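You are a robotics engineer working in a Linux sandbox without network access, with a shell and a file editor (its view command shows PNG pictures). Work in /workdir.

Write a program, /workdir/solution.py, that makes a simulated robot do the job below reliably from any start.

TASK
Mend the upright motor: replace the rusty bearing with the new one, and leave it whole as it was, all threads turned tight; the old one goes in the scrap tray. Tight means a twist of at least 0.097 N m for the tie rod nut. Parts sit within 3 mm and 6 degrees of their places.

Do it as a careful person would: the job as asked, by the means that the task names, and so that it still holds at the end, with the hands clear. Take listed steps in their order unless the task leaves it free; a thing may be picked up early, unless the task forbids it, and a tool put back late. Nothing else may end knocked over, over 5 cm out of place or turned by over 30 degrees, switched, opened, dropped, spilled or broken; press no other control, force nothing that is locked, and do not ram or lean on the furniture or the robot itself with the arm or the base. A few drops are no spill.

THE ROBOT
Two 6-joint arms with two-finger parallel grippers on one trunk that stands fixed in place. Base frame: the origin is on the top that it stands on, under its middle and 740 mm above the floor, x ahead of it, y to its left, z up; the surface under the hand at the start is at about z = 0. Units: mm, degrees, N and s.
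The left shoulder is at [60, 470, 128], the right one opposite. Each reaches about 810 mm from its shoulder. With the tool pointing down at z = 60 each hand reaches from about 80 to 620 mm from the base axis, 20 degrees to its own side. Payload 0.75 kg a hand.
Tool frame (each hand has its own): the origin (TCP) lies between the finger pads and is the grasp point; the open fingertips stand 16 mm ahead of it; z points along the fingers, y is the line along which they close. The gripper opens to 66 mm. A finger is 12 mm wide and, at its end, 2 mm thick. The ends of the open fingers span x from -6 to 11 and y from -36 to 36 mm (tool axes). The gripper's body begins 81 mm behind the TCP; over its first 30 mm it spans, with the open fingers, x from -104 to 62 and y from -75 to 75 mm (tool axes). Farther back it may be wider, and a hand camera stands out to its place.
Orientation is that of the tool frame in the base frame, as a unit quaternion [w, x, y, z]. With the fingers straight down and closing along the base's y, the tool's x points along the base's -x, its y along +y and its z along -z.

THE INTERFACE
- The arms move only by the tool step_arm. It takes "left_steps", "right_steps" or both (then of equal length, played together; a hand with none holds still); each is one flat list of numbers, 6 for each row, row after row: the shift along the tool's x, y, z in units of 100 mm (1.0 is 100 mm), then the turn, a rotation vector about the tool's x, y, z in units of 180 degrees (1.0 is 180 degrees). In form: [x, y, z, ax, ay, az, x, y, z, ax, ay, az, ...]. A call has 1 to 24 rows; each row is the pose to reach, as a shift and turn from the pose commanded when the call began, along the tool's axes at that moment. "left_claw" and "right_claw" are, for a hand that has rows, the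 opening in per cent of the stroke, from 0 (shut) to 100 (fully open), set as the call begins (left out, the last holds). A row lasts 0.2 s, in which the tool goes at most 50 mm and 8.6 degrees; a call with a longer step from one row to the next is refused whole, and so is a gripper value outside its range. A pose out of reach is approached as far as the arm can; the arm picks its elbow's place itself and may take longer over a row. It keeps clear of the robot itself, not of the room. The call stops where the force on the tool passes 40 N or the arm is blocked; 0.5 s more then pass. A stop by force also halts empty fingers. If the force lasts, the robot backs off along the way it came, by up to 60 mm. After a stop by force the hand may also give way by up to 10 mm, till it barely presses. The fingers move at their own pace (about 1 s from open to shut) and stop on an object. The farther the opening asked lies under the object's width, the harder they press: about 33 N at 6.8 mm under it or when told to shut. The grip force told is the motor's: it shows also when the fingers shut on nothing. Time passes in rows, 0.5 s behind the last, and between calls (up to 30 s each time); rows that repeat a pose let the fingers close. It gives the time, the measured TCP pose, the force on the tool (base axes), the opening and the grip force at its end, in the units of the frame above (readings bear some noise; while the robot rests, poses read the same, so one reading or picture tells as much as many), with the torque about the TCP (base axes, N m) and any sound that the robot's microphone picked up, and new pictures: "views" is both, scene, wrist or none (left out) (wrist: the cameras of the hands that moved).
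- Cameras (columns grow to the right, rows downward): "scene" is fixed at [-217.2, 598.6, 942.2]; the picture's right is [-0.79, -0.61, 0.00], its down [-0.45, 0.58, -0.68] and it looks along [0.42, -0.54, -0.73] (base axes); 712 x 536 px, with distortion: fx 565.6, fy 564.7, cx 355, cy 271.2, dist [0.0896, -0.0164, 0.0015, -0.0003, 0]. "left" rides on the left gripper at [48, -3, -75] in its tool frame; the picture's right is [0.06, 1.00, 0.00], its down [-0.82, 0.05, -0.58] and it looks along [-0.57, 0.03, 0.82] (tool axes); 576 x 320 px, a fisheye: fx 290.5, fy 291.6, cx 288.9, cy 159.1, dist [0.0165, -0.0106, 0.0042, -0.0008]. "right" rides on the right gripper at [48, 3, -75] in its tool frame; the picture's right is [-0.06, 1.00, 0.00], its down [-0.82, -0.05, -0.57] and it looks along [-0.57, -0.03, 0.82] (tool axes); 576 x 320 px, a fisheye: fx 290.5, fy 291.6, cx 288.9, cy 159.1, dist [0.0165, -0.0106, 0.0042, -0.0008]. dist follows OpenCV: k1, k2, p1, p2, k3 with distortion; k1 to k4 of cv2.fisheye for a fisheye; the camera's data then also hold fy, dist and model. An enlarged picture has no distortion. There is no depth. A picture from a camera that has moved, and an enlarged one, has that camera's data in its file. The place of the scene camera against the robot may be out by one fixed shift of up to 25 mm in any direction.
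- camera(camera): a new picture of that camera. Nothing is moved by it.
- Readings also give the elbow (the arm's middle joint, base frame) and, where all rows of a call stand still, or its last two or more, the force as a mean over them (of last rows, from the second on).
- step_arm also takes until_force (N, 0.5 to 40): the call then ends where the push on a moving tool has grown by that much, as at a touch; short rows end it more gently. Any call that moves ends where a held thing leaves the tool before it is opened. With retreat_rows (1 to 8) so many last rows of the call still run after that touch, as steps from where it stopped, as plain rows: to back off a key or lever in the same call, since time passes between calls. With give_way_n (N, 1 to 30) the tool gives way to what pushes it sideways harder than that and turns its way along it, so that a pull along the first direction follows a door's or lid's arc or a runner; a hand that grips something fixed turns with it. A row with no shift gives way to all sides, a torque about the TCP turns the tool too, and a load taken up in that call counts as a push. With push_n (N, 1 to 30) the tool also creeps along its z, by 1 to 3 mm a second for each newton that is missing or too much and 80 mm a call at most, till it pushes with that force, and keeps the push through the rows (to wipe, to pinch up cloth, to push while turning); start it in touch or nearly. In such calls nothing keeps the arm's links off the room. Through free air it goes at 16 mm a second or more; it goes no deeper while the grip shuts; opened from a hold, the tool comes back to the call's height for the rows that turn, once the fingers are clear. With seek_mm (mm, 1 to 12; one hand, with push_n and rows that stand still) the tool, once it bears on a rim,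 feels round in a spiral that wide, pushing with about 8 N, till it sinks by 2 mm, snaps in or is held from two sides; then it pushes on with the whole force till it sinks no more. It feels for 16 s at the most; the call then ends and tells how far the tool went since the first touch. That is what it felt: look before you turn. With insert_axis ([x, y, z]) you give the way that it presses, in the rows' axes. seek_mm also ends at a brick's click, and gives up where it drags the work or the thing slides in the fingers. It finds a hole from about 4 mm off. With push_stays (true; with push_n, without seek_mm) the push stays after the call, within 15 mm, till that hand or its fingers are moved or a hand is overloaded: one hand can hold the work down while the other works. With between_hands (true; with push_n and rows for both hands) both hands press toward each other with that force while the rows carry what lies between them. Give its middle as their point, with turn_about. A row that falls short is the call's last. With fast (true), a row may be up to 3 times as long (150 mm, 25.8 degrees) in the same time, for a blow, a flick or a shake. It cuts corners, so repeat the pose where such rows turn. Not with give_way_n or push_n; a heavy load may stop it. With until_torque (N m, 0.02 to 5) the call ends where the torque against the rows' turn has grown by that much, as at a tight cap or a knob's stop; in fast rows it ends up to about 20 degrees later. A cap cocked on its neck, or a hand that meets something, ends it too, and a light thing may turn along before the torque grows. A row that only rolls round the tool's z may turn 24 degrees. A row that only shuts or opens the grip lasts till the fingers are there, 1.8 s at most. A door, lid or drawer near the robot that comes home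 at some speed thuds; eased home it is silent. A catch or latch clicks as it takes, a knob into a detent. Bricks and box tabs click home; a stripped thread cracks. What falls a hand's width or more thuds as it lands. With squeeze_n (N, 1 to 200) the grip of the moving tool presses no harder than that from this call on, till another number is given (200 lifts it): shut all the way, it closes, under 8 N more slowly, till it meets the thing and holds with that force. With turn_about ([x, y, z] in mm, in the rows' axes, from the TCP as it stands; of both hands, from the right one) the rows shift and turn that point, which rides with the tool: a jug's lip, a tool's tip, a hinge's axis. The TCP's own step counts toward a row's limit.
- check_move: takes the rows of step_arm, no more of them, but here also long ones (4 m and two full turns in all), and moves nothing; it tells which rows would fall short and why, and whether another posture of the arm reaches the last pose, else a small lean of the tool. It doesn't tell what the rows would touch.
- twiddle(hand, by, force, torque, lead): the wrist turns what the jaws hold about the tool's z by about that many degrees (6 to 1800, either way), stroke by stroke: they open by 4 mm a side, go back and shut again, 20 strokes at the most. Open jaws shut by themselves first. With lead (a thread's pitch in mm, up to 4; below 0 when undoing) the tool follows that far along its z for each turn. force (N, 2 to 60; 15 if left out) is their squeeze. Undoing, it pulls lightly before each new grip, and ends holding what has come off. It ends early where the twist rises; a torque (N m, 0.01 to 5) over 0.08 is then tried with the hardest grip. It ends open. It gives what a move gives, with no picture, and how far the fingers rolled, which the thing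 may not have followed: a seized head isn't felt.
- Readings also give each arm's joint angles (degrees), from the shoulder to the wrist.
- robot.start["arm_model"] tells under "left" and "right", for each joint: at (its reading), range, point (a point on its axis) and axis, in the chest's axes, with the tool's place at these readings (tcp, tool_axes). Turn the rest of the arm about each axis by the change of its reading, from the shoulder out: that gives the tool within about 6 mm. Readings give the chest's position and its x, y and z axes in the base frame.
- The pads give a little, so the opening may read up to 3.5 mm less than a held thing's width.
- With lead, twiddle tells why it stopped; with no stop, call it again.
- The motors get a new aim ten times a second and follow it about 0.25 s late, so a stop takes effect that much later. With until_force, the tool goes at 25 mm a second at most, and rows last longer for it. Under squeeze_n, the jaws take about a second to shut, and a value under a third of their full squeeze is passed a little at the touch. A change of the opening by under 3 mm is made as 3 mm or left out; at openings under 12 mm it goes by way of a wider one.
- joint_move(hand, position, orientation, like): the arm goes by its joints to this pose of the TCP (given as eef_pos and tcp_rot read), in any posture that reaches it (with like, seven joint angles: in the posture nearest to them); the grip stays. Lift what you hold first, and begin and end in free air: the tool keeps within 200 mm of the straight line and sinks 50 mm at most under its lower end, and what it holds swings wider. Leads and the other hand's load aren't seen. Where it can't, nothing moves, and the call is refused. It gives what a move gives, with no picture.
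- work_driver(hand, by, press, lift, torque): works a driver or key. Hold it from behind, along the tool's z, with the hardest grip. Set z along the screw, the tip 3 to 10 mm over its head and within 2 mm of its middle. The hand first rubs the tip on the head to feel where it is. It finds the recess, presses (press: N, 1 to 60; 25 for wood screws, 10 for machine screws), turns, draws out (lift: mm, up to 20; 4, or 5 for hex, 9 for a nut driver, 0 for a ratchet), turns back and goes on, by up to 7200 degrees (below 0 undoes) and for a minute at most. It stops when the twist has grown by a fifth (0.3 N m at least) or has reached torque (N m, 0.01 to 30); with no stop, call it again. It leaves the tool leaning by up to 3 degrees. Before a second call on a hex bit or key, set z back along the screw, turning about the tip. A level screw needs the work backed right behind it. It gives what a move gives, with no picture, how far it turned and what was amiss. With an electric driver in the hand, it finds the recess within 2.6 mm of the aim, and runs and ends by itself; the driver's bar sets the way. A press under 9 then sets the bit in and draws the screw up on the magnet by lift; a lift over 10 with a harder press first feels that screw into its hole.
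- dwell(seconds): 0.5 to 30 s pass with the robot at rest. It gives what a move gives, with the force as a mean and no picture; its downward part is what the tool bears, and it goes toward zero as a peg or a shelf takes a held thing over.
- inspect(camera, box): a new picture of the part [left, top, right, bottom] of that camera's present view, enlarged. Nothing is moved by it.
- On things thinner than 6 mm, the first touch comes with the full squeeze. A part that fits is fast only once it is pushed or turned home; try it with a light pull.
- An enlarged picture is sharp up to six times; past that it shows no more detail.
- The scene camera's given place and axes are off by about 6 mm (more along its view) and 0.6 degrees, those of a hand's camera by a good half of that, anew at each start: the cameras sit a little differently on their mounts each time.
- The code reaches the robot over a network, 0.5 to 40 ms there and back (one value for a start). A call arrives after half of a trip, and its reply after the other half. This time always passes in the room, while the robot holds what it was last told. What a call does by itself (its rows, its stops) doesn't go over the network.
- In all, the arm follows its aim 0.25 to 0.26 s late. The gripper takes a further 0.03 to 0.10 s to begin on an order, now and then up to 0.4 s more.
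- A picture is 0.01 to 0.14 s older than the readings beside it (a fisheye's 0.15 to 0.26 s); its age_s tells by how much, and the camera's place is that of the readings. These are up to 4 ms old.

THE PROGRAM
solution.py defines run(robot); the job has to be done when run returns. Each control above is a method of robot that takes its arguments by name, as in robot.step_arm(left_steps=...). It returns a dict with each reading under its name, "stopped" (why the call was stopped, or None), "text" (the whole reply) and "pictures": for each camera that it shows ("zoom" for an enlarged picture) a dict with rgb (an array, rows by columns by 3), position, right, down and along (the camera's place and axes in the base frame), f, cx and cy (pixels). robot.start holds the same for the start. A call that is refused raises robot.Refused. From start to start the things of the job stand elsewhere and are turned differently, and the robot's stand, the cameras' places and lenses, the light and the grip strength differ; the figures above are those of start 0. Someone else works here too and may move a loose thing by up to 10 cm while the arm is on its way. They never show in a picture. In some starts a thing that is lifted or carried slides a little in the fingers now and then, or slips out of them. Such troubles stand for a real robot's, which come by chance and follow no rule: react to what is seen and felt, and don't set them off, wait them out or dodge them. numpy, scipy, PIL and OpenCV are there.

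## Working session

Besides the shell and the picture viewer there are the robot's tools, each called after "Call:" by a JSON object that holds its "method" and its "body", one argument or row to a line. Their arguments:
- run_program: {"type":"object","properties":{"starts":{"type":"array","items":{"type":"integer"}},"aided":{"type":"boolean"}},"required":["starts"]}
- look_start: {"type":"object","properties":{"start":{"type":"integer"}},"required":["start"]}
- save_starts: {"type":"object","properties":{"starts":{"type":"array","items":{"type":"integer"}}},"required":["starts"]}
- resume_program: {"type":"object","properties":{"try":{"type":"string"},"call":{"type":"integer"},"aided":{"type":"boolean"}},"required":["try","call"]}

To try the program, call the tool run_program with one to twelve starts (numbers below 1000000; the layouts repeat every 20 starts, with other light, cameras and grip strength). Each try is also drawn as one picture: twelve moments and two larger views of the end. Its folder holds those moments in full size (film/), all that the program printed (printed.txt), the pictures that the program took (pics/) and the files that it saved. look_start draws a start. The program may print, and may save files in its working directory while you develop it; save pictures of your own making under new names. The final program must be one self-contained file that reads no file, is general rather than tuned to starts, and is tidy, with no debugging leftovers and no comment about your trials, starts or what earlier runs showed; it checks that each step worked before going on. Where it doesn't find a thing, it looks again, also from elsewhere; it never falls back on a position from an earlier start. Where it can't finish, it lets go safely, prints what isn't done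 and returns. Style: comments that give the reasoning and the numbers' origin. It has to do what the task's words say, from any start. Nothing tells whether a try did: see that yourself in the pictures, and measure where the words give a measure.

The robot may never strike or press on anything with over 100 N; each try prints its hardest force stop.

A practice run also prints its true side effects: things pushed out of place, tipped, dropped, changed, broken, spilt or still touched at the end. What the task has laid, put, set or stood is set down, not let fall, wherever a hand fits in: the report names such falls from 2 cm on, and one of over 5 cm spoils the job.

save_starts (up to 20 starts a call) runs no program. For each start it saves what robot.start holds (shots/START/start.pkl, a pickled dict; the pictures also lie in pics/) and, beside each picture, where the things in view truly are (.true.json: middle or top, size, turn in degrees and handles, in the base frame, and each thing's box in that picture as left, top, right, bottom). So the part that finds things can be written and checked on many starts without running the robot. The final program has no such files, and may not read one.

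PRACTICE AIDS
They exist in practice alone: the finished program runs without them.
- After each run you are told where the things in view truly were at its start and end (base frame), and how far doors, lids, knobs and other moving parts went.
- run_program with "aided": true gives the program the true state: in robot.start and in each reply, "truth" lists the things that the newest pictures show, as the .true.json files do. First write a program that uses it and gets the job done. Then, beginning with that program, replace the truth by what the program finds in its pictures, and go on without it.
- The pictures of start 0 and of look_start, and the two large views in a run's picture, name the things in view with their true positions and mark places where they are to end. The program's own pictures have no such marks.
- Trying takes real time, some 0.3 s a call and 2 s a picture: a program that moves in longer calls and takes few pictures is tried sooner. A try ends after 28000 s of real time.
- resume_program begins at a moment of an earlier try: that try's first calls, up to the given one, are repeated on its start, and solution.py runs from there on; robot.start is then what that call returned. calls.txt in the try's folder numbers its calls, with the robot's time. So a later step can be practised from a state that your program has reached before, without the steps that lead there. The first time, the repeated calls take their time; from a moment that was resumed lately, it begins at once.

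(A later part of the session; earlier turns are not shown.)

Call:
{"method": "run_program", "body": {
  "starts": [24,27,30,31,33,35,36,38,41,43,49,54],
  "aided": true
}}

```text
start 24: the program ran to its end; ended at 751 s after 502 calls; force stops 1, the hardest at 42 N; side effects: none; picture: runs/036_start24/film.png
truly, at the start (base frame, mm): ribbed end shield middle [150.0, 50.0, 139.0], turned -90.0 degrees; new bearing middle [3.0, -141.0, 6.0], turned -80.0 degrees; tie rod nut middle [150.0, 118.0, 142.0], turned -90.0 degrees; tie rod nut middle [150.0, -18.0, 142.0], turned -90.0 degrees; scrap tray top [200.0, -250.0, 4.0], turned -90.0 degrees; scrap tray middle [200.0, -250.0, 16.0], turned -90.0 degrees; leaflet middle [411.0, 279.0, 133.0], turned -103.0 degrees
truly, at the end (base frame, mm): ribbed end shield middle [150.0, 50.0, 139.0], turned -90.0 degrees; new bearing middle [150.0, 50.0, 141.0], turned -96.0 degrees; tie rod nut middle [223.0, 360.0, 6.0], turned -105.0 degrees; tie rod nut middle [204.0, -103.0, 6.0], turned 119.0 degrees; rusty bearing middle [200.0, -249.0, 10.0], turned 47.0 degrees; scrap tray top [200.0, -250.0, 4.0], turned -90.0 degrees; leaflet middle [411.0, 279.0, 133.0], turned -103.0 degrees; scrap tray middle [200.0, -250.0, 16.0], turned -90.0 degrees
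take the second nut off - no hand gets at [ 230. -100.    4.]
take the end shield off - the left arm was stopped: the held thing left the tool
put the rusty bearing in the scrap tray - the right arm was stopped: the held thing left the tool
put the new bearing on - the right arm was stopped: the held thing left the tool
done 502

start 27: the program ran to its end; ended at 727 s after 467 calls; force stops 1, the hardest at 45 N; side effects: none; picture: runs/036_start27/film.png
truly, at the start (base frame, mm): ribbed end shield middle [200.0, 100.0, 139.0], turned -90.0 degrees; new bearing middle [133.0, -52.0, 6.0], turned 50.0 degrees; tie rod nut middle [200.0, 168.0, 142.0], turned -90.0 degrees; tie rod nut middle [200.0, 32.0, 142.0], turned -90.0 degrees; scrap tray top [250.0, -200.0, 4.0], turned -90.0 degrees; scrap tray middle [250.0, -200.0, 16.0], turned -90.0 degrees; leaflet middle [439.0, 403.0, 133.0], turned -77.0 degrees
truly, at the end (base frame, mm): ribbed end shield middle [200.0, 100.0, 139.0], turned -90.0 degrees; tie rod nut middle [232.0, -62.0, 6.0], turned -135.0 degrees; tie rod nut middle [255.0, 397.0, 6.0], turned -105.0 degrees; rusty bearing middle [270.0, -178.0, 10.0], turned -166.0 degrees; scrap tray top [250.0, -200.0, 4.0], turned -90.0 degrees; leaflet middle [439.0, 403.0, 133.0], turned -77.0 degrees; scrap tray middle [250.0, -200.0, 16.0], turned -90.0 degrees
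put the rusty bearing in the scrap tray - the right arm was stopped: the held thing left the tool
put the new bearing on - the right arm was stopped: the held thing left the tool
put the end shield on - the left arm was stopped: the held thing left the tool
done 467

start 30: the program ran to its end; ended at 803 s after 536 calls; force stops 1, the hardest at 43 N; side effects: none; picture: runs/036_start30/film.png
truly, at the start (base frame, mm): ribbed end shield middle [200.0, 100.0, 139.0], turned -90.0 degrees; new bearing middle [215.0, -53.0, 6.0], turned -170.0 degrees; tie rod nut middle [200.0, 168.0, 142.0], turned -90.0 degrees; tie rod nut middle [200.0, 32.0, 142.0], turned -90.0 degrees; scrap tray top [250.0, -200.0, 4.0], turned -90.0 degrees; leaflet middle [457.0, 277.0, 133.0], turned -100.0 degrees; scrap tray middle [250.0, -200.0, 16.0], turned -90.0 degrees
truly, at the end (base frame, mm): ribbed end shield middle [200.0, 100.0, 139.0], turned -90.0 degrees; tie rod nut middle [253.0, 398.0, 6.0], turned -105.0 degrees; tie rod nut middle [270.0, -62.0, 6.0], turned -120.0 degrees; rusty bearing middle [255.0, -199.0, 10.0], turned 2.0 degrees; scrap tray top [250.0, -200.0, 4.0], turned -90.0 degrees; leaflet middle [457.0, 277.0, 133.0], turned -100.0 degrees; scrap tray middle [250.0, -200.0, 16.0], turned -90.0 degrees
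take the end shield off - the left arm was stopped: the held thing left the tool
take the end shield off - the fingers have missed the end shield
put the rusty bearing in the scrap tray - the right arm was stopped: the held thing left the tool
put the new bearing on - the left arm was stopped: the held thing left the tool
put the end shield on - the left arm was stopped: the held thing left the tool
done 536

start 31: the program ran to its end; ended at 835 s after 574 calls; force stops 0; side effects: rb worn on the floor; rb worn was dropped, not set down; picture: runs/036_start31/film.png
truly, at the start (base frame, mm): ribbed end shield middle [200.0, 0.0, 139.0], turned -90.0 degrees; new bearing middle [33.0, -255.0, 6.0], turned 133.0 degrees; tie rod nut middle [200.0, 68.0, 142.0], turned -90.0 degrees; tie rod nut middle [200.0, -68.0, 142.0], turned -90.0 degrees; scrap tray top [208.0, -206.0, 4.0], turned 103.0 degrees; scrap tray middle [208.0, -206.0, 16.0], turned 103.0 degrees; leaflet middle [485.0, 229.0, 133.0], turned -85.0 degrees
truly, at the end (base frame, mm): ribbed end shield middle [200.0, 0.0, 139.0], turned -90.0 degrees; tie rod nut middle [233.0, 338.0, 6.0], turned -105.0 degrees; tie rod nut middle [125.0, -283.0, 6.0], turned 14.0 degrees; scrap tray top [208.0, -206.0, 4.0], turned 103.0 degrees; leaflet middle [485.0, 229.0, 133.0], turned -85.0 degrees; scrap tray middle [208.0, -206.0, 16.0], turned 103.0 degrees
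put the rusty bearing in the scrap tray - the right arm was stopped: the held thing left the tool
put the rusty bearing in the scrap tray - the rusty bearing is nowhere to be seen
put the end shield on - the left arm was stopped: the held thing left the tool
done 574

start 33: the program ran to its end; ended at 740 s after 507 calls; force stops 1, the hardest at 41 N; side effects: none; picture: runs/036_start33/film.png
truly, at the start (base frame, mm): ribbed end shield middle [200.0, 50.0, 139.0], turned -90.0 degrees; new bearing middle [181.0, -298.0, 6.0], turned 75.0 degrees; tie rod nut middle [200.0, 118.0, 142.0], turned -90.0 degrees; tie rod nut middle [200.0, -18.0, 142.0], turned -90.0 degrees; scrap tray top [226.0, -150.0, 4.0], turned 116.0 degrees; scrap tray middle [226.0, -150.0, 16.0], turned 116.0 degrees; leaflet middle [531.0, 356.0, 133.0], turned -103.0 degrees
truly, at the end (base frame, mm): ribbed end shield middle [200.0, 50.0, 139.0], turned -90.0 degrees; new bearing middle [200.0, 50.0, 141.0], turned -39.0 degrees; tie rod nut middle [229.0, 359.0, 6.0], turned 14.0 degrees; tie rod nut middle [250.0, 219.0, 6.0], turned -120.0 degrees; rusty bearing middle [229.0, -153.0, 10.0], turned 35.0 degrees; scrap tray top [227.0, -153.0, 4.0], turned 116.0 degrees; leaflet middle [531.0, 356.0, 133.0], turned -103.0 degrees; scrap tray middle [227.0, -153.0, 16.0], turned 116.0 degrees
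take the end shield off - the left arm was stopped: the held thing left the tool
put the rusty bearing in the scrap tray - the right arm was stopped: the held thing left the tool
put the new bearing on - the right arm was stopped: the held thing left the tool
done 507

start 35: the program ran to its end; ended at 733 s after 500 calls; force stops 1, the hardest at 43 N; side effects: none; picture: runs/036_start35/film.png
truly, at the start (base frame, mm): ribbed end shield middle [200.0, 100.0, 139.0], turned -90.0 degrees; new bearing middle [91.0, -134.0, 6.0], turned 117.0 degrees; tie rod nut middle [200.0, 168.0, 142.0], turned -90.0 degrees; tie rod nut middle [200.0, 32.0, 142.0], turned -90.0 degrees; scrap tray top [250.0, -200.0, 4.0], turned -90.0 degrees; scrap tray middle [250.0, -200.0, 16.0], turned -90.0 degrees
truly, at the end (base frame, mm): ribbed end shield middle [200.0, 100.0, 139.0], turned -90.0 degrees; tie rod nut middle [206.0, -60.0, 6.0], turned -15.0 degrees; tie rod nut middle [207.0, -102.0, 6.0], turned 105.0 degrees; rusty bearing middle [251.0, -199.0, 10.0], turned -161.0 degrees; scrap tray top [251.0, -200.0, 4.0], turned -90.0 degrees; leaflet middle [411.0, 497.0, 133.0], turned -72.0 degrees; scrap tray middle [251.0, -200.0, 16.0], turned -90.0 degrees
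put the rusty bearing in the scrap tray - the right arm was stopped: the held thing left the tool
put the new bearing on - the right arm was stopped: the held thing left the tool
put the end shield on - the left arm was stopped: the held thing left the tool
done 500

start 36: the program ran to its end; ended at 496 s after 331 calls; force stops 0; side effects: rb worn was dropped, not set down; picture: runs/036_start36/film.png
truly, at the start (base frame, mm): ribbed end shield middle [200.0, 100.0, 139.0], turned -90.0 degrees; new bearing middle [165.0, -87.0, 6.0], turned 82.0 degrees; tie rod nut middle [200.0, 168.0, 142.0], turned -90.0 degrees; tie rod nut middle [200.0, 32.0, 142.0], turned -90.0 degrees; scrap tray top [250.0, -200.0, 4.0], turned -90.0 degrees; scrap tray middle [250.0, -200.0, 16.0], turned -90.0 degrees; leaflet middle [460.0, 245.0, 133.0], turned -86.0 degrees
truly, at the end (base frame, mm): ribbed end shield middle [211.0, 301.0, 14.0], turned -134.0 degrees; new bearing middle [165.0, -87.0, 6.0], turned 82.0 degrees; tie rod nut middle [211.0, -40.0, 6.0], turned 16.0 degrees; tie rod nut middle [210.0, -79.0, 6.0], turned -15.0 degrees; rusty bearing middle [66.0, -16.0, 6.0], turned -173.0 degrees; scrap tray top [250.0, -200.0, 4.0], turned -90.0 degrees; scrap tray middle [250.0, -200.0, 16.0], turned -90.0 degrees; leaflet middle [460.0, 245.0, 133.0], turned -86.0 degrees
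put the rusty bearing in the scrap tray - the right arm was stopped: the held thing left the tool
put the rusty bearing in the scrap tray - the right arm has no clear way to [ 97. -22.  58.]
put the rusty bearing in the scrap tray - the right arm has no clear way to [ 97. -22.  58.]
put the rusty bearing in the scrap tray - the right arm has no clear way to [ 97. -22.  58.]
put the rusty bearing in the scrap tray - the right arm has no clear way to [ 97. -22.  58.]

start 38: the program ran to its end; ended at 723 s after 495 calls; force stops 1, the hardest at 46 N; side effects: none; picture: runs/036_start38/film.png
truly, at the start (base frame, mm): ribbed end shield middle [200.0, 100.0, 139.0], turned -90.0 degrees; new bearing middle [155.0, -3.0, 6.0], turned -133.0 degrees; tie rod nut middle [200.0, 168.0, 142.0], turned -90.0 degrees; tie rod nut middle [200.0, 32.0, 142.0], turned -90.0 degrees; scrap tray top [181.0, -163.0, 4.0], turned -172.0 degrees; leaflet middle [526.0, 256.0, 133.0], turned -89.0 degrees; scrap tray middle [181.0, -163.0, 16.0], turned -172.0 degrees
truly, at the end (base frame, mm): ribbed end shield middle [200.0, 100.0, 139.0], turned -90.0 degrees; new bearing middle [200.0, 100.0, 141.0], turned -134.0 degrees; tie rod nut middle [200.0, -42.0, 6.0], turned 14.0 degrees; tie rod nut middle [123.0, 219.0, 6.0], turned -166.0 degrees; rusty bearing middle [181.0, -163.0, 10.0], turned -65.0 degrees; scrap tray top [181.0, -163.0, 4.0], turned -172.0 degrees; leaflet middle [526.0, 256.0, 133.0], turned -89.0 degrees; scrap tray middle [181.0, -163.0, 16.0], turned -172.0 degrees
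take the end shield off - the left arm was stopped: the held thing left the tool
put the rusty bearing in the scrap tray - the right arm was stopped: the held thing left the tool
put the new bearing on - the right arm was stopped: the held thing left the tool
done 495

start 41: the program ran to its end; ended at 1005 s after 648 calls; force stops 0; side effects: none; picture: runs/036_start41/film.png
truly, at the start (base frame, mm): ribbed end shield middle [200.0, -100.0, 139.0], turned -90.0 degrees; new bearing middle [52.0, -149.0, 6.0], turned -102.0 degrees; tie rod nut middle [200.0, -32.0, 142.0], turned -90.0 degrees; tie rod nut middle [200.0, -168.0, 142.0], turned -90.0 degrees; scrap tray top [222.0, -324.0, 4.0], turned -5.0 degrees; scrap tray middle [222.0, -324.0, 16.0], turned -5.0 degrees; leaflet middle [460.0, 180.0, 133.0], turned -104.0 degrees
truly, at the end (base frame, mm): ribbed end shield middle [128.0, 181.0, 14.0], turned 150.0 degrees; new bearing middle [52.0, -149.0, 6.0], turned -102.0 degrees; tie rod nut middle [207.0, 40.0, 6.0], turned 105.0 degrees; tie rod nut middle [127.0, -241.0, 6.0], turned 75.0 degrees; rusty bearing middle [198.0, -118.0, 141.0], turned -7.0 degrees; scrap tray top [222.0, -324.0, 4.0], turned -5.0 degrees; scrap tray middle [222.0, -324.0, 16.0], turned -5.0 degrees; leaflet middle [460.0, 180.0, 133.0], turned -104.0 degrees
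take the end shield off - the left arm is at the end of its reach
put the rusty bearing in the scrap tray - the right arm was stopped: the held thing left the tool
put the rusty bearing in the scrap tray - the rusty bearing can't be got hold of
put the rusty bearing in the scrap tray - the rusty bearing is hemmed in
put the rusty bearing in the scrap tray - the rusty bearing is hemmed in
put the rusty bearing in the scrap tray - the rusty bearing is hemmed in

start 43: the program ran to its end; ended at 765 s after 503 calls; force stops 1, the hardest at 41 N; side effects: none; picture: runs/036_start43/film.png
truly, at the start (base frame, mm): ribbed end shield middle [150.0, 50.0, 139.0], turned -90.0 degrees; new bearing middle [132.0, -89.0, 6.0], turned -54.0 degrees; tie rod nut middle [150.0, 118.0, 142.0], turned -90.0 degrees; tie rod nut middle [150.0, -18.0, 142.0], turned -90.0 degrees; scrap tray top [200.0, -250.0, 4.0], turned -90.0 degrees; scrap tray middle [200.0, -250.0, 16.0], turned -90.0 degrees; leaflet middle [481.0, 256.0, 133.0], turned -93.0 degrees
truly, at the end (base frame, mm): ribbed end shield middle [150.0, 50.0, 139.0], turned -90.0 degrees; tie rod nut middle [227.0, 363.0, 6.0], turned 105.0 degrees; tie rod nut middle [209.0, -117.0, 6.0], turned -45.0 degrees; rusty bearing middle [200.0, -250.0, 10.0], turned -28.0 degrees; scrap tray top [200.0, -250.0, 4.0], turned -90.0 degrees; leaflet middle [481.0, 256.0, 133.0], turned -93.0 degrees; scrap tray middle [200.0, -250.0, 16.0], turned -90.0 degrees
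put the rusty bearing in the scrap tray - the right arm was stopped: the held thing left the tool
put the new bearing on - the right arm was stopped: the held thing left the tool
put the end shield on - the left arm was stopped: the held thing left the tool
done 503

start 49: the program ran to its end; ended at 802 s after 447 calls; force stops 1, the hardest at 40 N; side effects: rb worn was dropped, not set down; picture: runs/036_start49/film.png
truly, at the start (base frame, mm): ribbed end shield middle [200.0, 100.0, 139.0], turned -90.0 degrees; new bearing middle [15.0, -113.0, 6.0], turned -19.0 degrees; tie rod nut middle [200.0, 168.0, 142.0], turned -90.0 degrees; tie rod nut middle [200.0, 32.0, 142.0], turned -90.0 degrees; scrap tray top [225.0, -129.0, 4.0], turned 70.0 degrees; scrap tray middle [225.0, -129.0, 16.0], turned 70.0 degrees; leaflet middle [393.0, 489.0, 133.0], turned -95.0 degrees
truly, at the end (base frame, mm): ribbed end shield middle [89.0, -260.0, 14.0], turned 14.0 degrees; new bearing middle [15.0, -113.0, 6.0], turned -19.0 degrees; tie rod nut middle [166.0, 259.0, 6.0], turned 30.0 degrees; tie rod nut middle [206.0, 321.0, 6.0], turned 15.0 degrees; rusty bearing middle [664.0, 235.0, 18.0], turned -140.0 degrees; scrap tray top [225.0, -129.0, 4.0], turned 70.0 degrees; scrap tray middle [225.0, -129.0, 16.0], turned 70.0 degrees
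take the end shield off - the right arm was stopped: the held thing left the tool
take the end shield off - the right arm was stopped: stopped in row 5 (right hand): the force on the tool passed its limit at 40 N (the readings are from after the stop); the commanded pose is now the measured one
put the rusty bearing in the scrap tray - the right arm was stopped: the held thing left the tool
put the rusty bearing in the scrap tray - the rusty bearing is hemmed in
put the rusty bearing in the scrap tray - the rusty bearing is hemmed in
put the rusty bearing in the scrap tray - the rusty bearing is hemmed in
put the rusty bearing in the scrap tray - the rusty bearing is hemmed in

start 54: the program ran to its end; ended at 786 s after 529 calls; force stops 1, the hardest at 45 N; side effects: none; picture: runs/036_start54/film.png
truly, at the start (base frame, mm): ribbed end shield middle [200.0, 100.0, 139.0], turned -90.0 degrees; new bearing middle [84.0, -43.0, 6.0], turned -103.0 degrees; tie rod nut middle [200.0, 168.0, 142.0], turned -90.0 degrees; tie rod nut middle [200.0, 32.0, 142.0], turned -90.0 degrees; scrap tray top [244.0, -107.0, 4.0], turned -74.0 degrees; leaflet middle [388.0, 444.0, 133.0], turned -72.0 degrees; scrap tray middle [244.0, -107.0, 16.0], turned -74.0 degrees
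truly, at the end (base frame, mm): ribbed end shield middle [200.0, 100.0, 139.0], turned -90.0 degrees; new bearing middle [200.0, 100.0, 141.0], turned -114.0 degrees; tie rod nut middle [128.0, 224.0, 6.0], turned -135.0 degrees; tie rod nut middle [248.0, 405.0, 6.0], turned -105.0 degrees; rusty bearing middle [246.0, -108.0, 10.0], turned 76.0 degrees; scrap tray top [244.0, -107.0, 4.0], turned -74.0 degrees; leaflet middle [388.0, 444.0, 133.0], turned -72.0 degrees; scrap tray middle [244.0, -107.0, 16.0], turned -74.0 degrees
take the end shield off - the right arm was stopped: the held thing left the tool
put the rusty bearing in the scrap tray - the right arm was stopped: the held thing left the tool
put the new bearing on - the right arm was stopped: the held thing left the tool
done 529
```

```bash
cd /workdir; for k in 24 27 30 31 33 35 36 38 41 43 49 54; do echo "== $k"; grep -E "TROUBLE INJECTED|TRUE.*tilt [1-9]|thud" runs/036_start$k/log.txt | uniq | cut -c1-150 | head -12; done; cat /tmp/ps.txt | cut -c1-330
```

```text
== 24
   TRUE tie rod nut [150.0, -17.0, 174.0] [15.0, 13.0, 11.0] yaw 150.0 tilt 7
TROUBLE INJECTED ('end shield', 'off') at <[149.1 256.4 182.3] y-60.1 t0.4>
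   CALL 305 step_arm {'left_claw': 100.0} -> heard: thud
TROUBLE INJECTED ('rusty bearing', 'off') at <[178.3 -64.5 168.7] y39.2 t7.9>
   CALL 344 step_arm {'right_claw': 78.78787878787878} -> heard: thud
   TRUE rusty bearing [180.0, -71.0, 6.0] [35.0, 35.0, 11.0] yaw -169.0 tilt 180
   TRUE rusty bearing [200.0, -249.0, 10.0] [35.0, 35.0, 11.0] yaw 47.0 tilt 180
TROUBLE INJECTED ('new bearing', 'on') at <[  10.4 -138.9   32.3] y0.1 t0.6>
   TRUE rusty bearing [200.0, -249.0, 10.0] [35.0, 35.0, 11.0] yaw 47.0 tilt 180
== 27
TROUBLE INJECTED ('rusty bearing', 'off') at <[254.9 -97.8 187.9] y-177.1 t20.8>
   CALL 297 step_arm {'right_claw': 78.78787878787878} -> heard: thud
TROUBLE INJECTED ('new bearing', 'on') at <[131.9 -55.5  18.4] y0.2 t1.6>
TROUBLE INJECTED ('end shield', 'on') at <[190.6 301.9  23.7] y-44.5 t0.7>
== 30
TROUBLE INJECTED ('end shield', 'off') at <[203.2 100.3 179.9] y0.4 t1.4>
   TRUE ribbed end shield [200.0, 99.0, 150.0] [156.0, 112.0, 28.0] yaw -90.0 tilt 8
TROUBLE INJECTED ('rusty bearing', 'off') at <[202.7 103.3 169.6] y0.2 t1.3>
   TRUE rusty bearing [200.0, 103.0, 149.0] [35.0, 35.0, 11.0] yaw -88.0 tilt 27
TROUBLE INJECTED ('new bearing', 'on') at <[216.2 -47.7  26.2] y0.3 t2.1>
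TROUBLE INJECTED ('end shield', 'on') at <[188.7 270.1 162.2] y-35.9 t0.8>
   CALL 487 step_arm {'left_claw': 100.0} -> heard: thud
== 31
TROUBLE INJECTED ('rusty bearing', 'off') at <[203.    1.3 193.3] y0.8 t0.8>
   CALL 305 step_arm {'right_claw': 0.0} -> heard: thud, thud
   TRUE rusty bearing [-453.0, -638.0, -717.0] [35.0, 35.0, 11.0] yaw 14.0 tilt 90
TROUBLE INJECTED ('end shield', 'on') at <[149.  228.2  38.5] y-74.7 t1.1>
== 33
TROUBLE INJECTED ('end shield', 'off') at <[202.7  53.7 175.6] y0.5 t1.7>
TROUBLE INJECTED ('rusty bearing', 'off') at <[203.8  51.8 180.6] y1.2 t1.1>
   TRUE rusty bearing [234.0, 50.0, 132.0] [35.0, 35.0, 11.0] yaw -140.0 tilt 167
   TRUE rusty bearing [228.0, -151.0, 10.0] [35.0, 35.0, 11.0] yaw 34.0 tilt 180
TROUBLE INJECTED ('new bearing', 'on') at <[198.5 -29.  163. ] y58.1 t0.2>
   CALL 384 step_arm {'right_claw': 78.78787878787878} -> heard: thud
   TRUE new bearing [128.0, -126.0, 6.0] [35.0, 35.0, 11.0] yaw 3.0 tilt 180
   TRUE rusty bearing [229.0, -153.0, 10.0] [35.0, 35.0, 11.0] yaw 35.0 tilt 180
   TRUE new bearing [200.0, 50.0, 141.0] [35.0, 35.0, 11.0] yaw -39.0 tilt 180
   TRUE rusty bearing [229.0, -153.0, 10.0] [35.0, 35.0, 11.0] yaw 35.0 tilt 180
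   TRUE new bearing [200.0, 50.0, 141.0] [35.0, 35.0, 11.0] yaw -39.0 tilt 180
   TRUE rusty bearing [229.0, -153.0, 10.0] [35.0, 35.0, 11.0] yaw 35.0 tilt 180
== 35
TROUBLE INJECTED ('rusty bearing', 'off') at <[202.6  99.7 181.7] y-0.6 t0.4>
   TRUE rusty bearing [236.0, 114.0, 133.0] [35.0, 35.0, 11.0] yaw -43.0 tilt 164
   TRUE rusty bearing [251.0, -199.0, 10.0] [35.0, 35.0, 11.0] yaw -161.0 tilt 180
TROUBLE INJECTED ('new bearing', 'on') at <[ 103.7 -113.1  159.9] y-7.5 t2.3>
   CALL 367 step_arm {'right_claw': 78.78787878787878} -> heard: thud
   TRUE rusty bearing [251.0, -199.0, 10.0] [35.0, 35.0, 11.0] yaw -161.0 tilt 180
TROUBLE INJECTED ('end shield', 'on') at <[207.6 305.5  32.8] y-44.5 t0.6>
   TRUE rusty bearing [251.0, -199.0, 10.0] [35.0, 35.0, 11.0] yaw -161.0 tilt 180
== 36
TROUBLE INJECTED ('rusty bearing', 'off') at <[201.2  99.6 180.7] y0.5 t0.5>
   TRUE rusty bearing [66.0, -16.0, 6.0] [35.0, 35.0, 11.0] yaw -173.0 tilt 180
== 38
TROUBLE INJECTED ('end shield', 'off') at <[204.8 103.8 153.6] y0.1 t2.3>
TROUBLE INJECTED ('rusty bearing', 'off') at <[204.2  76.7 166.7] y13.9 t5.1>
   TRUE rusty bearing [197.0, 74.0, 134.0] [35.0, 35.0, 11.0] yaw -73.0 tilt 21
TROUBLE INJECTED ('new bearing', 'on') at <[160.   -9.3  23.3] y0.1 t2.3>
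== 41
TROUBLE INJECTED ('rusty bearing', 'off') at <[ 204.1 -101.6  164.6] y0.2 t1.0>
   TRUE rusty bearing [198.0, -118.0, 141.0] [35.0, 35.0, 11.0] yaw -7.0 tilt 90
== 43
TROUBLE INJECTED ('rusty bearing', 'off') at <[ 181.3 -131.3  167.9] y85.8 t9.6>
   CALL 310 step_arm {'right_claw': 78.78787878787878} -> heard: thud
   TRUE rusty bearing [184.0, -117.0, 6.0] [35.0, 35.0, 11.0] yaw -32.0 tilt 180
   TRUE rusty bearing [200.0, -250.0, 10.0] [35.0, 35.0, 11.0] yaw -28.0 tilt 180
TROUBLE INJECTED ('new bearing', 'on') at <[148.2  19.7 164.4] y36.6 t0.5>
   TRUE new bearing [146.0, 17.0, 132.0] [35.0, 35.0, 11.0] yaw -17.0 tilt 12
   TRUE rusty bearing [200.0, -250.0, 10.0] [35.0, 35.0, 11.0] yaw -28.0 tilt 180
TROUBLE INJECTED ('end shield', 'on') at <[149.8 174.1 162.3] y-35.3 t1.4>
   CALL 425 step_arm {'left_claw': 100.0} -> heard: thud
   TRUE rusty bearing [200.0, -250.0, 10.0] [35.0, 35.0, 11.0] yaw -28.0 tilt 180
== 49
TROUBLE INJECTED ('end shield', 'off') at <[204.8 101.6 169.2] y0.0 t0.4>
   TRUE ribbed end shield [209.0, 101.0, 154.0] [156.0, 112.0, 28.0] yaw -83.0 tilt 8
   TRUE ribbed end shield [202.0, 99.0, 156.0] [156.0, 112.0, 28.0] yaw -91.0 tilt 8
TROUBLE INJECTED ('rusty bearing', 'off') at <[207.9  27.1 179.8] y70.2 t17.7>
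   CALL 377 step_arm {'right_claw': 78.78787878787878} -> heard: thud
   TRUE rusty bearing [576.0, 174.0, 18.0] [35.0, 35.0, 11.0] yaw -146.0 tilt 90
   TRUE rusty bearing [664.0, 235.0, 18.0] [35.0, 35.0, 11.0] yaw -140.0 tilt 90
== 54
TROUBLE INJECTED ('end shield', 'off') at <[ 126.9 -132.8  160.1] y60.4 t4.2>
   CALL 292 step_arm {'right_claw': 100.0} -> heard: thud
TROUBLE INJECTED ('rusty bearing', 'off') at <[201.2  95.7 177.1] y-0.6 t0.9>
   TRUE rusty bearing [199.0, 97.0, 149.0] [35.0, 35.0, 11.0] yaw -82.0 tilt 34
TROUBLE INJECTED ('new bearing', 'on') at <[ 84.1 -46.7  27.5] y-0.0 t7.8>
 2 FAIL ['put the new bearing on: the right arm has no clear way to [104.  22.  50.]'] leaf(136, 'take the second nut off', array([250., 320.,  17.])) cpu72 | end:l0/0.1 end:r16/1.3 bare[150 280] fir:l0/0.0 bare[230 360] sec:l0/0.0 bare[250 320] end:l0/0.1 end:r16/1.3 bare[150 280] end:l0/0.1 rus:l4/1.2 new:- new:- new:- new:r53
 2 ok leaf(136, 'take the first nut off', array([250., 380.,  17.])) cpu92 | end:l0/0.1 end:r16/1.4 bare[150 280] fir:l0/0.0 bare[250 380] sec:l0/0.0 bare[250 340] end:l0/0.1 end:r16/1.4 bare[150 280] end:l0/0.1 rus:l4/1.2 new:- new:- new:- new:r50/5.0 DRAG[82. 72.]>[ 85. -38.] new:r20/1.2 new:l0/0.0 end:l0/0.1 fir:l0/0.6 fir:l0
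 2 FAIL ['put the new bearing on: no hand gets at [82. 72.  0.]'] leaf(136, 'take the first nut off', array([250., 380.,  17.])) cpu66 | end:l0/0.1 end:r20/1.5 bare[150 280] fir:l0/0.0 bare[250 380] sec:l0/0.0 bare[250 340] end:l0/0.1 end:r20/1.5 bare[150 280] end:l0/0.1 rus:l4/1.2 new:- new:- new:- new:-
 2 FAIL ["put the new bearing on: the right arm can't reach [ 100. -116.   76.]"] leaf(136, 'take the first nut off', array([250., 380.,  17.])) cpu73 | end:l0/0.1 end:r20/1.5 bare[150 280] fir:l0/0.0 bare[250 380] sec:l0/0.0 bare[250 340] end:l0/0.1 end:r20/1.5 bare[150 280] end:l0/0.1 rus:l0/1.0 new:- new:- new:- new:r50/5.6
 2 ok leaf(118, 'take the second nut off', array([270., 480.,  17.])) cpu68 | end:l0/0.0 end:r16/1.3 bare[190 300] fir:l0/0.0 bare[250 400] sec:l0/0.0 bare[270 480] end:l0/0.0 end:r16/1.3 bare[190 300] end:l0/0.0 rus:l8/1.2 new:- new:- new:- new:r50/5.8 DRAG[82. 72.]>[ 83. -78.] new:r24/1.4 new:l0/0.0 end:l0/0.0 fir:l0/0.7 fir:l
 2 ok leaf(136, 'take the second nut off', array([250., 320.,  17.])) cpu70 | end:l0/0.1 end:r16/1.4 bare[150 280] fir:l0/0.0 bare[230 360] sec:l0/0.0 bare[250 320] end:l0/0.1 end:r16/1.4 bare[150 280] end:l0/0.1 rus:l8/1.2 new:- new:- new:- new:r53/8.1 DRAG[82. 72.]>[ 81. -77.] new:r24/1.6 new:l0/0.0 end:l0/0.1 fir:l0/0.2 fir:l
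 0 ok leaf(188, 'take the second nut off', array([229., 359.,  17.])) cpu14 | end:l0/0.1 end:r16/1.3 bare[150 280] fir:l0/0.0 bare[210 -40] sec:l0/0.0 bare[230 360] end:l0/0.1 end:r16/1.3 bare[150 280] end:l0/0.1 rus:r16/1.1 new:- new:- new:r40/5.7 bare[  90 -240] new:r40/6.2 new:r16/0.7 new:l0/0.0 end:l0/0.1 fir:l0/0.0 fir:l0/0
 1 FAIL ['put the new bearing on: the right arm has no clear way to [ 285. -437.  310.]'] leaf(51, 'put the new bearing on', array([265., 152.,  14.])) cpu16 | end:r0/0.1 end:l20/1.6 bare[130 160] fir:l0/0.1 bare[210  40] sec:r0/0.3 bare[ 130 -240] end:r0/0.1 end:l20/1.6 bare[130 180] end:l20/1.6 rus:r4/0.4 new:- new:r36/5.2 new
 3 ok leaf(113, 'take the first nut off', array([229., 359.,  17.])) cpu13 | end:l8/0.2 end:r16/0.6 bare[150 260] fir:l0/0.4 bare[230 360] sec:r7/23.1 bare[ 210 -100] end:l8/0.2 end:r16/0.6 bare[150 260] end:l8/0.2 rus:r16/1.0 new:r16/0.7 new:l8/0.2 end:l8/0.2 fir:l4/0.4 fir:l0/0.4 sec:l12/0.8 sec:r7/22.6
 4 ok leaf(35, 'screw the first nut tight', array([230., 180.,  19.])) cpu17 | end:l8/0.2 end:r16/0.6 bare[150 260] fir:l0/0.4 bare[230 180] sec:r7/23.1 bare[ 210 -100] end:l8/0.2 end:r16/0.6 bare[130 260] end:l8/0.2 rus:r16/1.0 new:- new:- new:r44/5.2 bare[ 130 -120] new:r44/9.1 new:r16/0.6 new:l8/0.2 end:l8/0.2 fir:l4/0.4 fir:
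 5 ok leaf(131, 'take the second nut off', array([230., 359.,  17.])) cpu12 | end:l0/0.1 end:r16/1.3 bare[150 280] fir:l0/0.0 bare[210 -60] sec:l0/0.0 bare[230 360] end:l0/0.1 end:r16/1.3 bare[150 280] end:l0/0.1 rus:r16/1.0 new:l4/3.5 new:l0/0.0 end:l0/0.1 fir:l4/0.1 fir:l0/0.0 sec:l0/0.2 sec:l0/0.0
 6 ok leaf(103, 'take the first nut off', array([ 168., -100.,  102.])) cpu11 | end:l0/0.1 end:r16/1.3 bare[150 280] fir:l0/0.0 bare[210 -80] sec:l0/0.0 bare[230 360] end:l0/0.1 end:r16/1.3 bare[150 280] end:l0/0.1 rus:r16/1.2 new:l4/0.4 new:l0/0.0 end:l0/0.1 fir:l4/0.1 fir:l0/0.0 sec:l0/0.2 sec:l0/0.0
 7 ok leaf(79, 'take the second nut off', array([229., 359.,  17.])) cpu11 | end:l0/0.1 end:r16/1.3 bare[150 280] fir:l0/0.0 bare[210 -60] sec:l0/0.0 bare[230 360] end:l0/0.1 end:r16/1.3 bare[150 280] end:l0/0.1 rus:r16/1.2 new:r16/0.8 new:l0/0.0 end:l0/0.1 fir:l4/0.1 fir:l0/0.0 sec:l0/0.2 sec:l0/0.0
 8 ok leaf(87, 'take the second nut off', array([229., 359.,  17.])) cpu15 | end:l0/0.1 end:r16/1.3 bare[150 280] fir:l0/0.0 bare[210 -40] sec:l0/0.0 bare[230 360] end:l0/0.1 end:r16/1.3 bare[150 280] end:l0/0.1 rus:r16/1.1 new:- new:l36/4.9 new:r28/1.5 bare[ 110 -280] new:r28/1.5 new:r16/0.7 new:l0/0.0 end:l0/0.1 fir:l8/2.1 fir
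 9 ok leaf(18, 'take the second nut off', array([249., 320.,  17.])) cpu13 | end:l0/0.1 end:r16/1.3 bare[150 280] fir:l0/0.0 bare[230 360] sec:l0/0.0 bare[250 320] end:l0/0.1 end:r16/1.3 bare[150 280] end:l0/0.1 rus:r16/1.1 new:- new:- new:r40/5.9 bare[  90 -240] new:r40/6.4 new:r16/0.7 new:l0/0.0 end:l0/0.1 fir:l0/0.2 fir:l0/0.
10 ok leaf(81, 'take the second nut off', array([ 224., -119.,  102.])) cpu11 | end:l0/0.1 end:r16/1.3 bare[150 280] fir:l0/0.0 bare[230 360] sec:l0/0.0 bare[250 -80] end:l0/0.1 end:r16/1.3 bare[150 280] end:l0/0.1 rus:r16/1.2 new:l0/0.3 new:l0/0.0 end:l0/0.1 fir:l0/0.2 fir:l0/0.0 sec:l8/0.4 sec:l0/0.0
11 ok leaf(121, 'take the first nut off', array([243., 373.,  92.])) cpu11 | end:r0/0.1 end:l0/0.1 bare[130 220] fir:l0/0.0 bare[210 320] sec:r0/0.3 bare[ 230 -360] end:r0/0.1 end:l0/0.1 bare[130 220] end:l4/0.1 rus:r0/0.3 new:r24/1.3 new:r0/0.0 end:l4/0.4 fir:l0/0.0 fir:l0/0.0 sec:r0/0.5 sec:r0/0.0
12 ok leaf(131, 'take the first nut off', array([229., 359.,  17.])) cpu13 | end:l0/0.1 end:r4/0.1 bare[150 260] fir:l0/0.0 bare[230 360] sec:l0/0.1 bare[250 200] end:l0/0.1 end:r4/0.1 bare[130 240] end:l0/0.1 rus:r4/0.6 new:r20/0.9 new:l0/0.0 end:l0/0.1 fir:l0/0.2 fir:l0/0.0 sec:l0/0.5 sec:l0/0.1
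13 ok leaf(117, 'take the second nut off', array([250., 200.,  17.])) cpu12 | end:l0/0.1 end:r4/0.1 bare[150 260] fir:l0/0.0 bare[230 360] sec:l0/0.1 bare[250 200] end:l0/0.1 end:r4/0.1 bare[130 240] end:l0/0.1 rus:r4/0.5 new:r4/0.1 new:l0/0.0 end:l0/0.1 fir:l0/0.2 fir:l0/0.0 sec:l0/0.5 sec:l0/0.1
14 ok leaf(44, 'take the first nut off', array([229., 359.,  17.])) cpu13 | end:l0/0.1 end:r16/1.3 bare[150 280] fir:l0/0.0 bare[230 360] sec:l0/0.0 bare[250 320] end:l0/0.1 end:r16/1.3 bare[150 280] end:l0/0.1 rus:r16/1.1 new:r24/1.6 new:l0/0.0 end:l0/0.1 fir:l0/0.2 fir:l0/0.0 sec:l4/0.4 sec:l0/0.0
15 ok leaf(78, 'take the second nut off', array([229., 359.,  17.])) cpu12 | end:l0/0.1 end:r16/1.3 bare[150 280] fir:l0/0.0 bare[210 -60] sec:l0/0.0 bare[230 360] end:l0/0.1 end:r16/1.3 bare[150 280] end:l0/0.1 rus:r16/1.2 new:r16/0.9 new:l0/0.0 end:l0/0.1 fir:l4/0.1 fir:l0/0.0 sec:l0/0.2 sec:l0/0.0
16 ok leaf(118, 'take the end shield off', array([149., 277.,  27.])) cpu12 | end:l0/0.1 end:r16/1.3 bare[150 280] fir:l0/0.0 bare[210 -40] sec:l0/0.0 bare[210 -80] end:l0/0.1 end:r16/1.3 bare[150 280] end:l0/0.1 rus:r16/1.2 new:r16/0.7 new:l0/0.0 end:l0/0.1 fir:l0/0.0 fir:l0/0.0 sec:l4/0.1 sec:l0/0.0
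17 ok leaf(122, 'take the end shield off', array([151., 277.,  27.])) cpu14 | end:l4/0.1 end:r24/2.0 bare[150 280] fir:l0/0.0 bare[210 -60] sec:l6/17.2 bare[ 210 -100] end:l4/0.1 end:r24/2.0 bare[150 280] end:l4/0.1 rus:r20/2.2 new:r20/1.2 new:l4/0.1 end:l4/0.1 fir:l0/0.1 fir:l0/0.0 sec:l8/0.6 sec:l6/16.5
18 ok leaf(169, 'take the first nut off', array([273., -42.,  92.])) cpu13 | end:l0/0.1 end:r16/1.3 bare[150 280] fir:l0/0.0 bare[210 -40] sec:l0/0.0 bare[210 -80] end:l0/0.1 end:r16/1.3 bare[150 280] end:l0/0.1 rus:r16/1.0 new:r24/2.8 new:l0/0.0 end:l0/0.1 fir:l0/0.0 fir:l0/0.0 sec:l0/0.2 sec:l0/0.0
19 ok leaf(119, 'take the second nut off', array([229., 359.,  17.])) cpu14 | end:l0/0.1 end:r16/1.3 bare[150 280] fir:l0/0.0 bare[210 -60] sec:l0/0.0 bare[230 360] end:l0/0.1 end:r16/1.3 bare[150 280] end:l0/0.1 rus:r16/1.2 new:- new:- new:r32/2.2 bare[ 110 -220] new:r32/2.2 new:r16/0.7 new:l0/0.0 end:l0/0.1 fir:l4/0.1 fir:l0/0
 0 ok leaf(200, 'take the second nut off', array([230., -40.,  17.])) cpu18 | end:l0/0.1 end:r16/1.4 bare[150 280] fir:l0/0.0 bare[190 -40] sec:l0/0.0 bare[230 -40] end:l0/0.1 end:r16/1.4 bare[150 280] end:l0/0.1 rus:r16/1.1 new:- new:l48/10.0 new:r40/4.1 bare[ 110 -260] new:r32/4.2 new:r16/0.7 new:l0/0.0 end:l0/0.1 fir:l4/0.0 f
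 1 ok leaf(63, 'take the first nut off', array([210.,  40.,  17.])) cpu20 | end:r0/0.1 end:l20/1.5 bare[130 140] fir:l0/0.0 bare[210  40] sec:r0/0.3 bare[ 110 -260] end:r0/0.1 end:l20/1.5 bare[130 160] end:l20/1.5 rus:r4/0.4 new:- new:r36/4.5 new:- bare[250 160] new:r36/6.3 new:l16/1.2 new:r0/0.0 end:l20/1.8 fir:l0/0.0 fir:l0/0.
 3 ok leaf(113, 'take the first nut off', array([230., 360.,  17.])) cpu14 | end:l4/0.1 end:r12/0.3 bare[150 260] fir:l0/0.0 bare[230 360] sec:r2/3.4 bare[ 210 -120] end:l4/0.1 end:r12/0.3 bare[150 260] end:l4/0.1 rus:r8/0.7 new:r12/0.5 new:l4/0.1 end:l4/0.1 fir:l0/0.2 fir:l0/0.0 sec:l12/0.6 sec:r2/2.6
 4 ok leaf(41, 'put the new bearing on', array([ 229., -106.,  101.])) cpu19 | end:l4/0.1 end:r12/0.3 bare[150 260] fir:l0/0.0 bare[ 190 -100] sec:r2/3.4 bare[ 130 -120] end:l4/0.1 end:r12/0.3 bare[150 260] end:l4/0.1 rus:r8/0.7 new:- new:- new:r40/3.0 bare[ 210 -140] new:r40/7.9 new:r8/0.3 new:l4/0.1 end:l4/0.1 fir:l4/0.3 fir:l
 5 ok leaf(134, 'put the new bearing on', array([289., -49., 124.])) cpu12 | end:l0/0.1 end:r16/1.4 bare[150 280] fir:l0/0.0 bare[210 -60] sec:l0/0.0 bare[ 190 -100] end:l0/0.1 end:r16/1.4 bare[150 280] end:l0/0.1 rus:r16/1.0 new:l4/3.5 new:l0/0.0 end:l0/0.1 fir:l0/0.0 fir:l0/0.0 sec:l4/0.2 sec:l0/0.0
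 6 ok leaf(91, 'take the second nut off', array([ 195., -108.,  102.])) cpu12 | end:l0/0.1 end:r16/1.4 bare[150 280] fir:l0/0.0 bare[190 -80] sec:l0/0.0 bare[230 -80] end:l0/0.1 end:r16/1.4 bare[150 280] end:l0/0.1 rus:r16/1.2 new:l4/0.4 new:l0/0.0 end:l0/0.1 fir:l4/0.1 fir:l0/0.0 sec:l0/0.1 sec:l0/0.0
 7 ok leaf(122, 'take the end shield off', array([150., 277.,  27.])) cpu12 | end:l0/0.1 end:r16/1.4 bare[150 280] fir:l0/0.0 bare[210 -60] sec:l0/0.0 bare[ 190 -100] end:l0/0.1 end:r16/1.4 bare[150 280] end:l0/0.1 rus:r16/1.2 new:r16/0.8 new:l0/0.0 end:l0/0.1 fir:l0/0.0 fir:l0/0.0 sec:r4/0.4 sec:r0/0.0
 8 ok leaf(86, 'take the second nut off', array([230., 360.,  17.])) cpu12 | end:l0/0.1 end:r16/1.4 bare[150 280] fir:l0/0.0 bare[210 -40] sec:l0/0.0 bare[230 360] end:l0/0.1 end:r16/1.4 bare[150 280] end:l0/0.1 rus:r16/1.1 new:r24/1.4 new:l0/0.0 end:l0/0.1 fir:l12/0.3 fir:l0/0.0 sec:l0/0.2 sec:l0/0.0
 9 ok leaf(19, 'take the second nut off', array([250., 340.,  17.])) cpu14 | end:l0/0.1 end:r16/1.4 bare[150 280] fir:l0/0.0 bare[250 380] sec:l0/0.0 bare[250 340] end:l0/0.1 end:r16/1.4 bare[150 280] end:l0/0.1 rus:r16/1.1 new:- new:- new:r36/4.9 bare[  90 -220] new:r36/5.3 new:r16/0.7 new:l0/0.0 end:l0/0.1 fir:l0/0.7 fir:l0/0.
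10 ok leaf(89, 'put the new bearing on', array([217., -55.,  19.])) cpu11 | end:l0/0.1 end:r16/1.4 bare[150 280] fir:l0/0.0 bare[250 380] sec:l0/0.0 bare[ 190 -100] end:l0/0.1 end:r16/1.4 bare[150 280] end:l0/0.1 rus:r16/1.2 new:l0/0.3 new:l0/0.0 end:l0/0.1 fir:l0/0.7 fir:l0/0.0 sec:r4/0.4 sec:r0/0.0
11 ok leaf(121, 'take the first nut off', array([243., 373.,  92.])) cpu12 | end:r0/0.1 end:l0/0.1 bare[130 220] fir:l0/0.0 bare[210 320] sec:r0/0.3 bare[ 110 -260] end:r0/0.1 end:l0/0.1 bare[110 220] end:l4/0.1 rus:r0/0.3 new:r20/1.1 new:r0/0.0 end:l4/0.4 fir:l0/0.0 fir:l0/0.0 sec:r4/0.4 sec:r0/0.0
12 ok leaf(130, 'take the first nut off', array([230., 360.,  17.])) cpu12 | end:l0/0.1 end:r0/0.1 bare[150 260] fir:l0/0.0 bare[230 360] sec:l0/0.0 bare[250 200] end:l0/0.1 end:r0/0.1 bare[130 260] end:l0/0.1 rus:r4/0.6 new:r16/0.7 new:l0/0.0 end:l0/0.1 fir:l0/0.2 fir:l0/0.0 sec:l0/0.6 sec:l0/0.0
13 ok leaf(115, 'take the second nut off', array([250., 200.,  17.])) cpu11 | end:l0/0.1 end:r0/0.1 bare[150 260] fir:l0/0.0 bare[230 360] sec:l0/0.0 bare[250 200] end:l0/0.1 end:r0/0.1 bare[130 260] end:l0/0.1 rus:r4/0.4 new:r4/0.1 new:l0/0.0 end:l0/0.1 fir:l0/0.2 fir:l0/0.0 sec:l0/0.6 sec:l0/0.0
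14 ok leaf(38, 'take the first nut off', array([250., 380.,  17.])) cpu12 | end:l0/0.1 end:r16/1.4 bare[150 280] fir:l0/0.0 bare[250 380] sec:l0/0.0 bare[250 340] end:l0/0.1 end:r16/1.4 bare[150 280] end:l0/0.1 rus:r16/1.1 new:r20/1.2 new:l0/0.0 end:l0/0.1 fir:l0/0.6 fir:l0/0.0 sec:l4/0.4 sec:l0/0.0
15 ok leaf(129, 'take the end shield off', array([150., 277.,  27.])) cpu12 | end:l0/0.1 end:r16/1.4 bare[150 280] fir:l0/0.0 bare[210 -60] sec:l0/0.0 bare[ 190 -100] end:l0/0.1 end:r16/1.4 bare[150 280] end:l0/0.1 rus:r16/1.2 new:r16/0.8 new:l0/0.0 end:l0/0.1 fir:l0/0.0 fir:l0/0.0 sec:r4/0.4 sec:r0/0.0
16 ok leaf(118, 'take the end shield off', array([150., 277.,  27.])) cpu11 | end:l0/0.1 end:r16/1.4 bare[150 280] fir:l0/0.0 bare[210 -40] sec:l0/0.0 bare[210 -80] end:l0/0.1 end:r16/1.4 bare[150 280] end:l0/0.1 rus:r16/1.2 new:l8/0.6 new:l0/0.0 end:l0/0.1 fir:l0/0.0 fir:l0/0.0 sec:l0/0.0 sec:l0/0.0
17 ok leaf(122, 'take the end shield off', array([151., 277.,  27.])) cpu13 | end:l0/0.1 end:r16/1.5 bare[150 280] fir:l0/0.0 bare[210 -60] sec:l2/2.3 bare[230 -20] end:l0/0.1 end:r16/1.5 bare[150 280] end:l0/0.1 rus:r16/1.3 new:r16/1.0 new:l0/0.0 end:l0/0.1 fir:l0/0.0 fir:l0/0.0 sec:l8/0.6 sec:l1/0.9
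18 ok leaf(172, 'take the second nut off', array([210., -80.,  17.])) cpu12 | end:l0/0.1 end:r16/1.4 bare[150 280] fir:l0/0.0 bare[210 -40] sec:l0/0.0 bare[210 -80] end:l0/0.1 end:r16/1.4 bare[150 280] end:l0/0.1 rus:r16/1.0 new:r20/1.4 new:l0/0.0 end:l0/0.1 fir:l0/0.0 fir:l0/0.0 sec:l0/0.0 sec:l0/0.0
19 ok leaf(146, 'take the end shield off', array([150., 277.,  27.])) cpu15 | end:l0/0.1 end:r16/1.4 bare[150 280] fir:l0/0.0 bare[210 -60] sec:l0/0.0 bare[ 190 -100] end:l0/0.1 end:r16/1.4 bare[150 280] end:l0/0.1 rus:r16/1.2 new:- new:- new:r28/1.8 bare[ 110 -180] new:r28/1.9 new:r16/0.7 new:l0/0.0 end:l0/0.1 fir:l0/0.0 fir:l0
```

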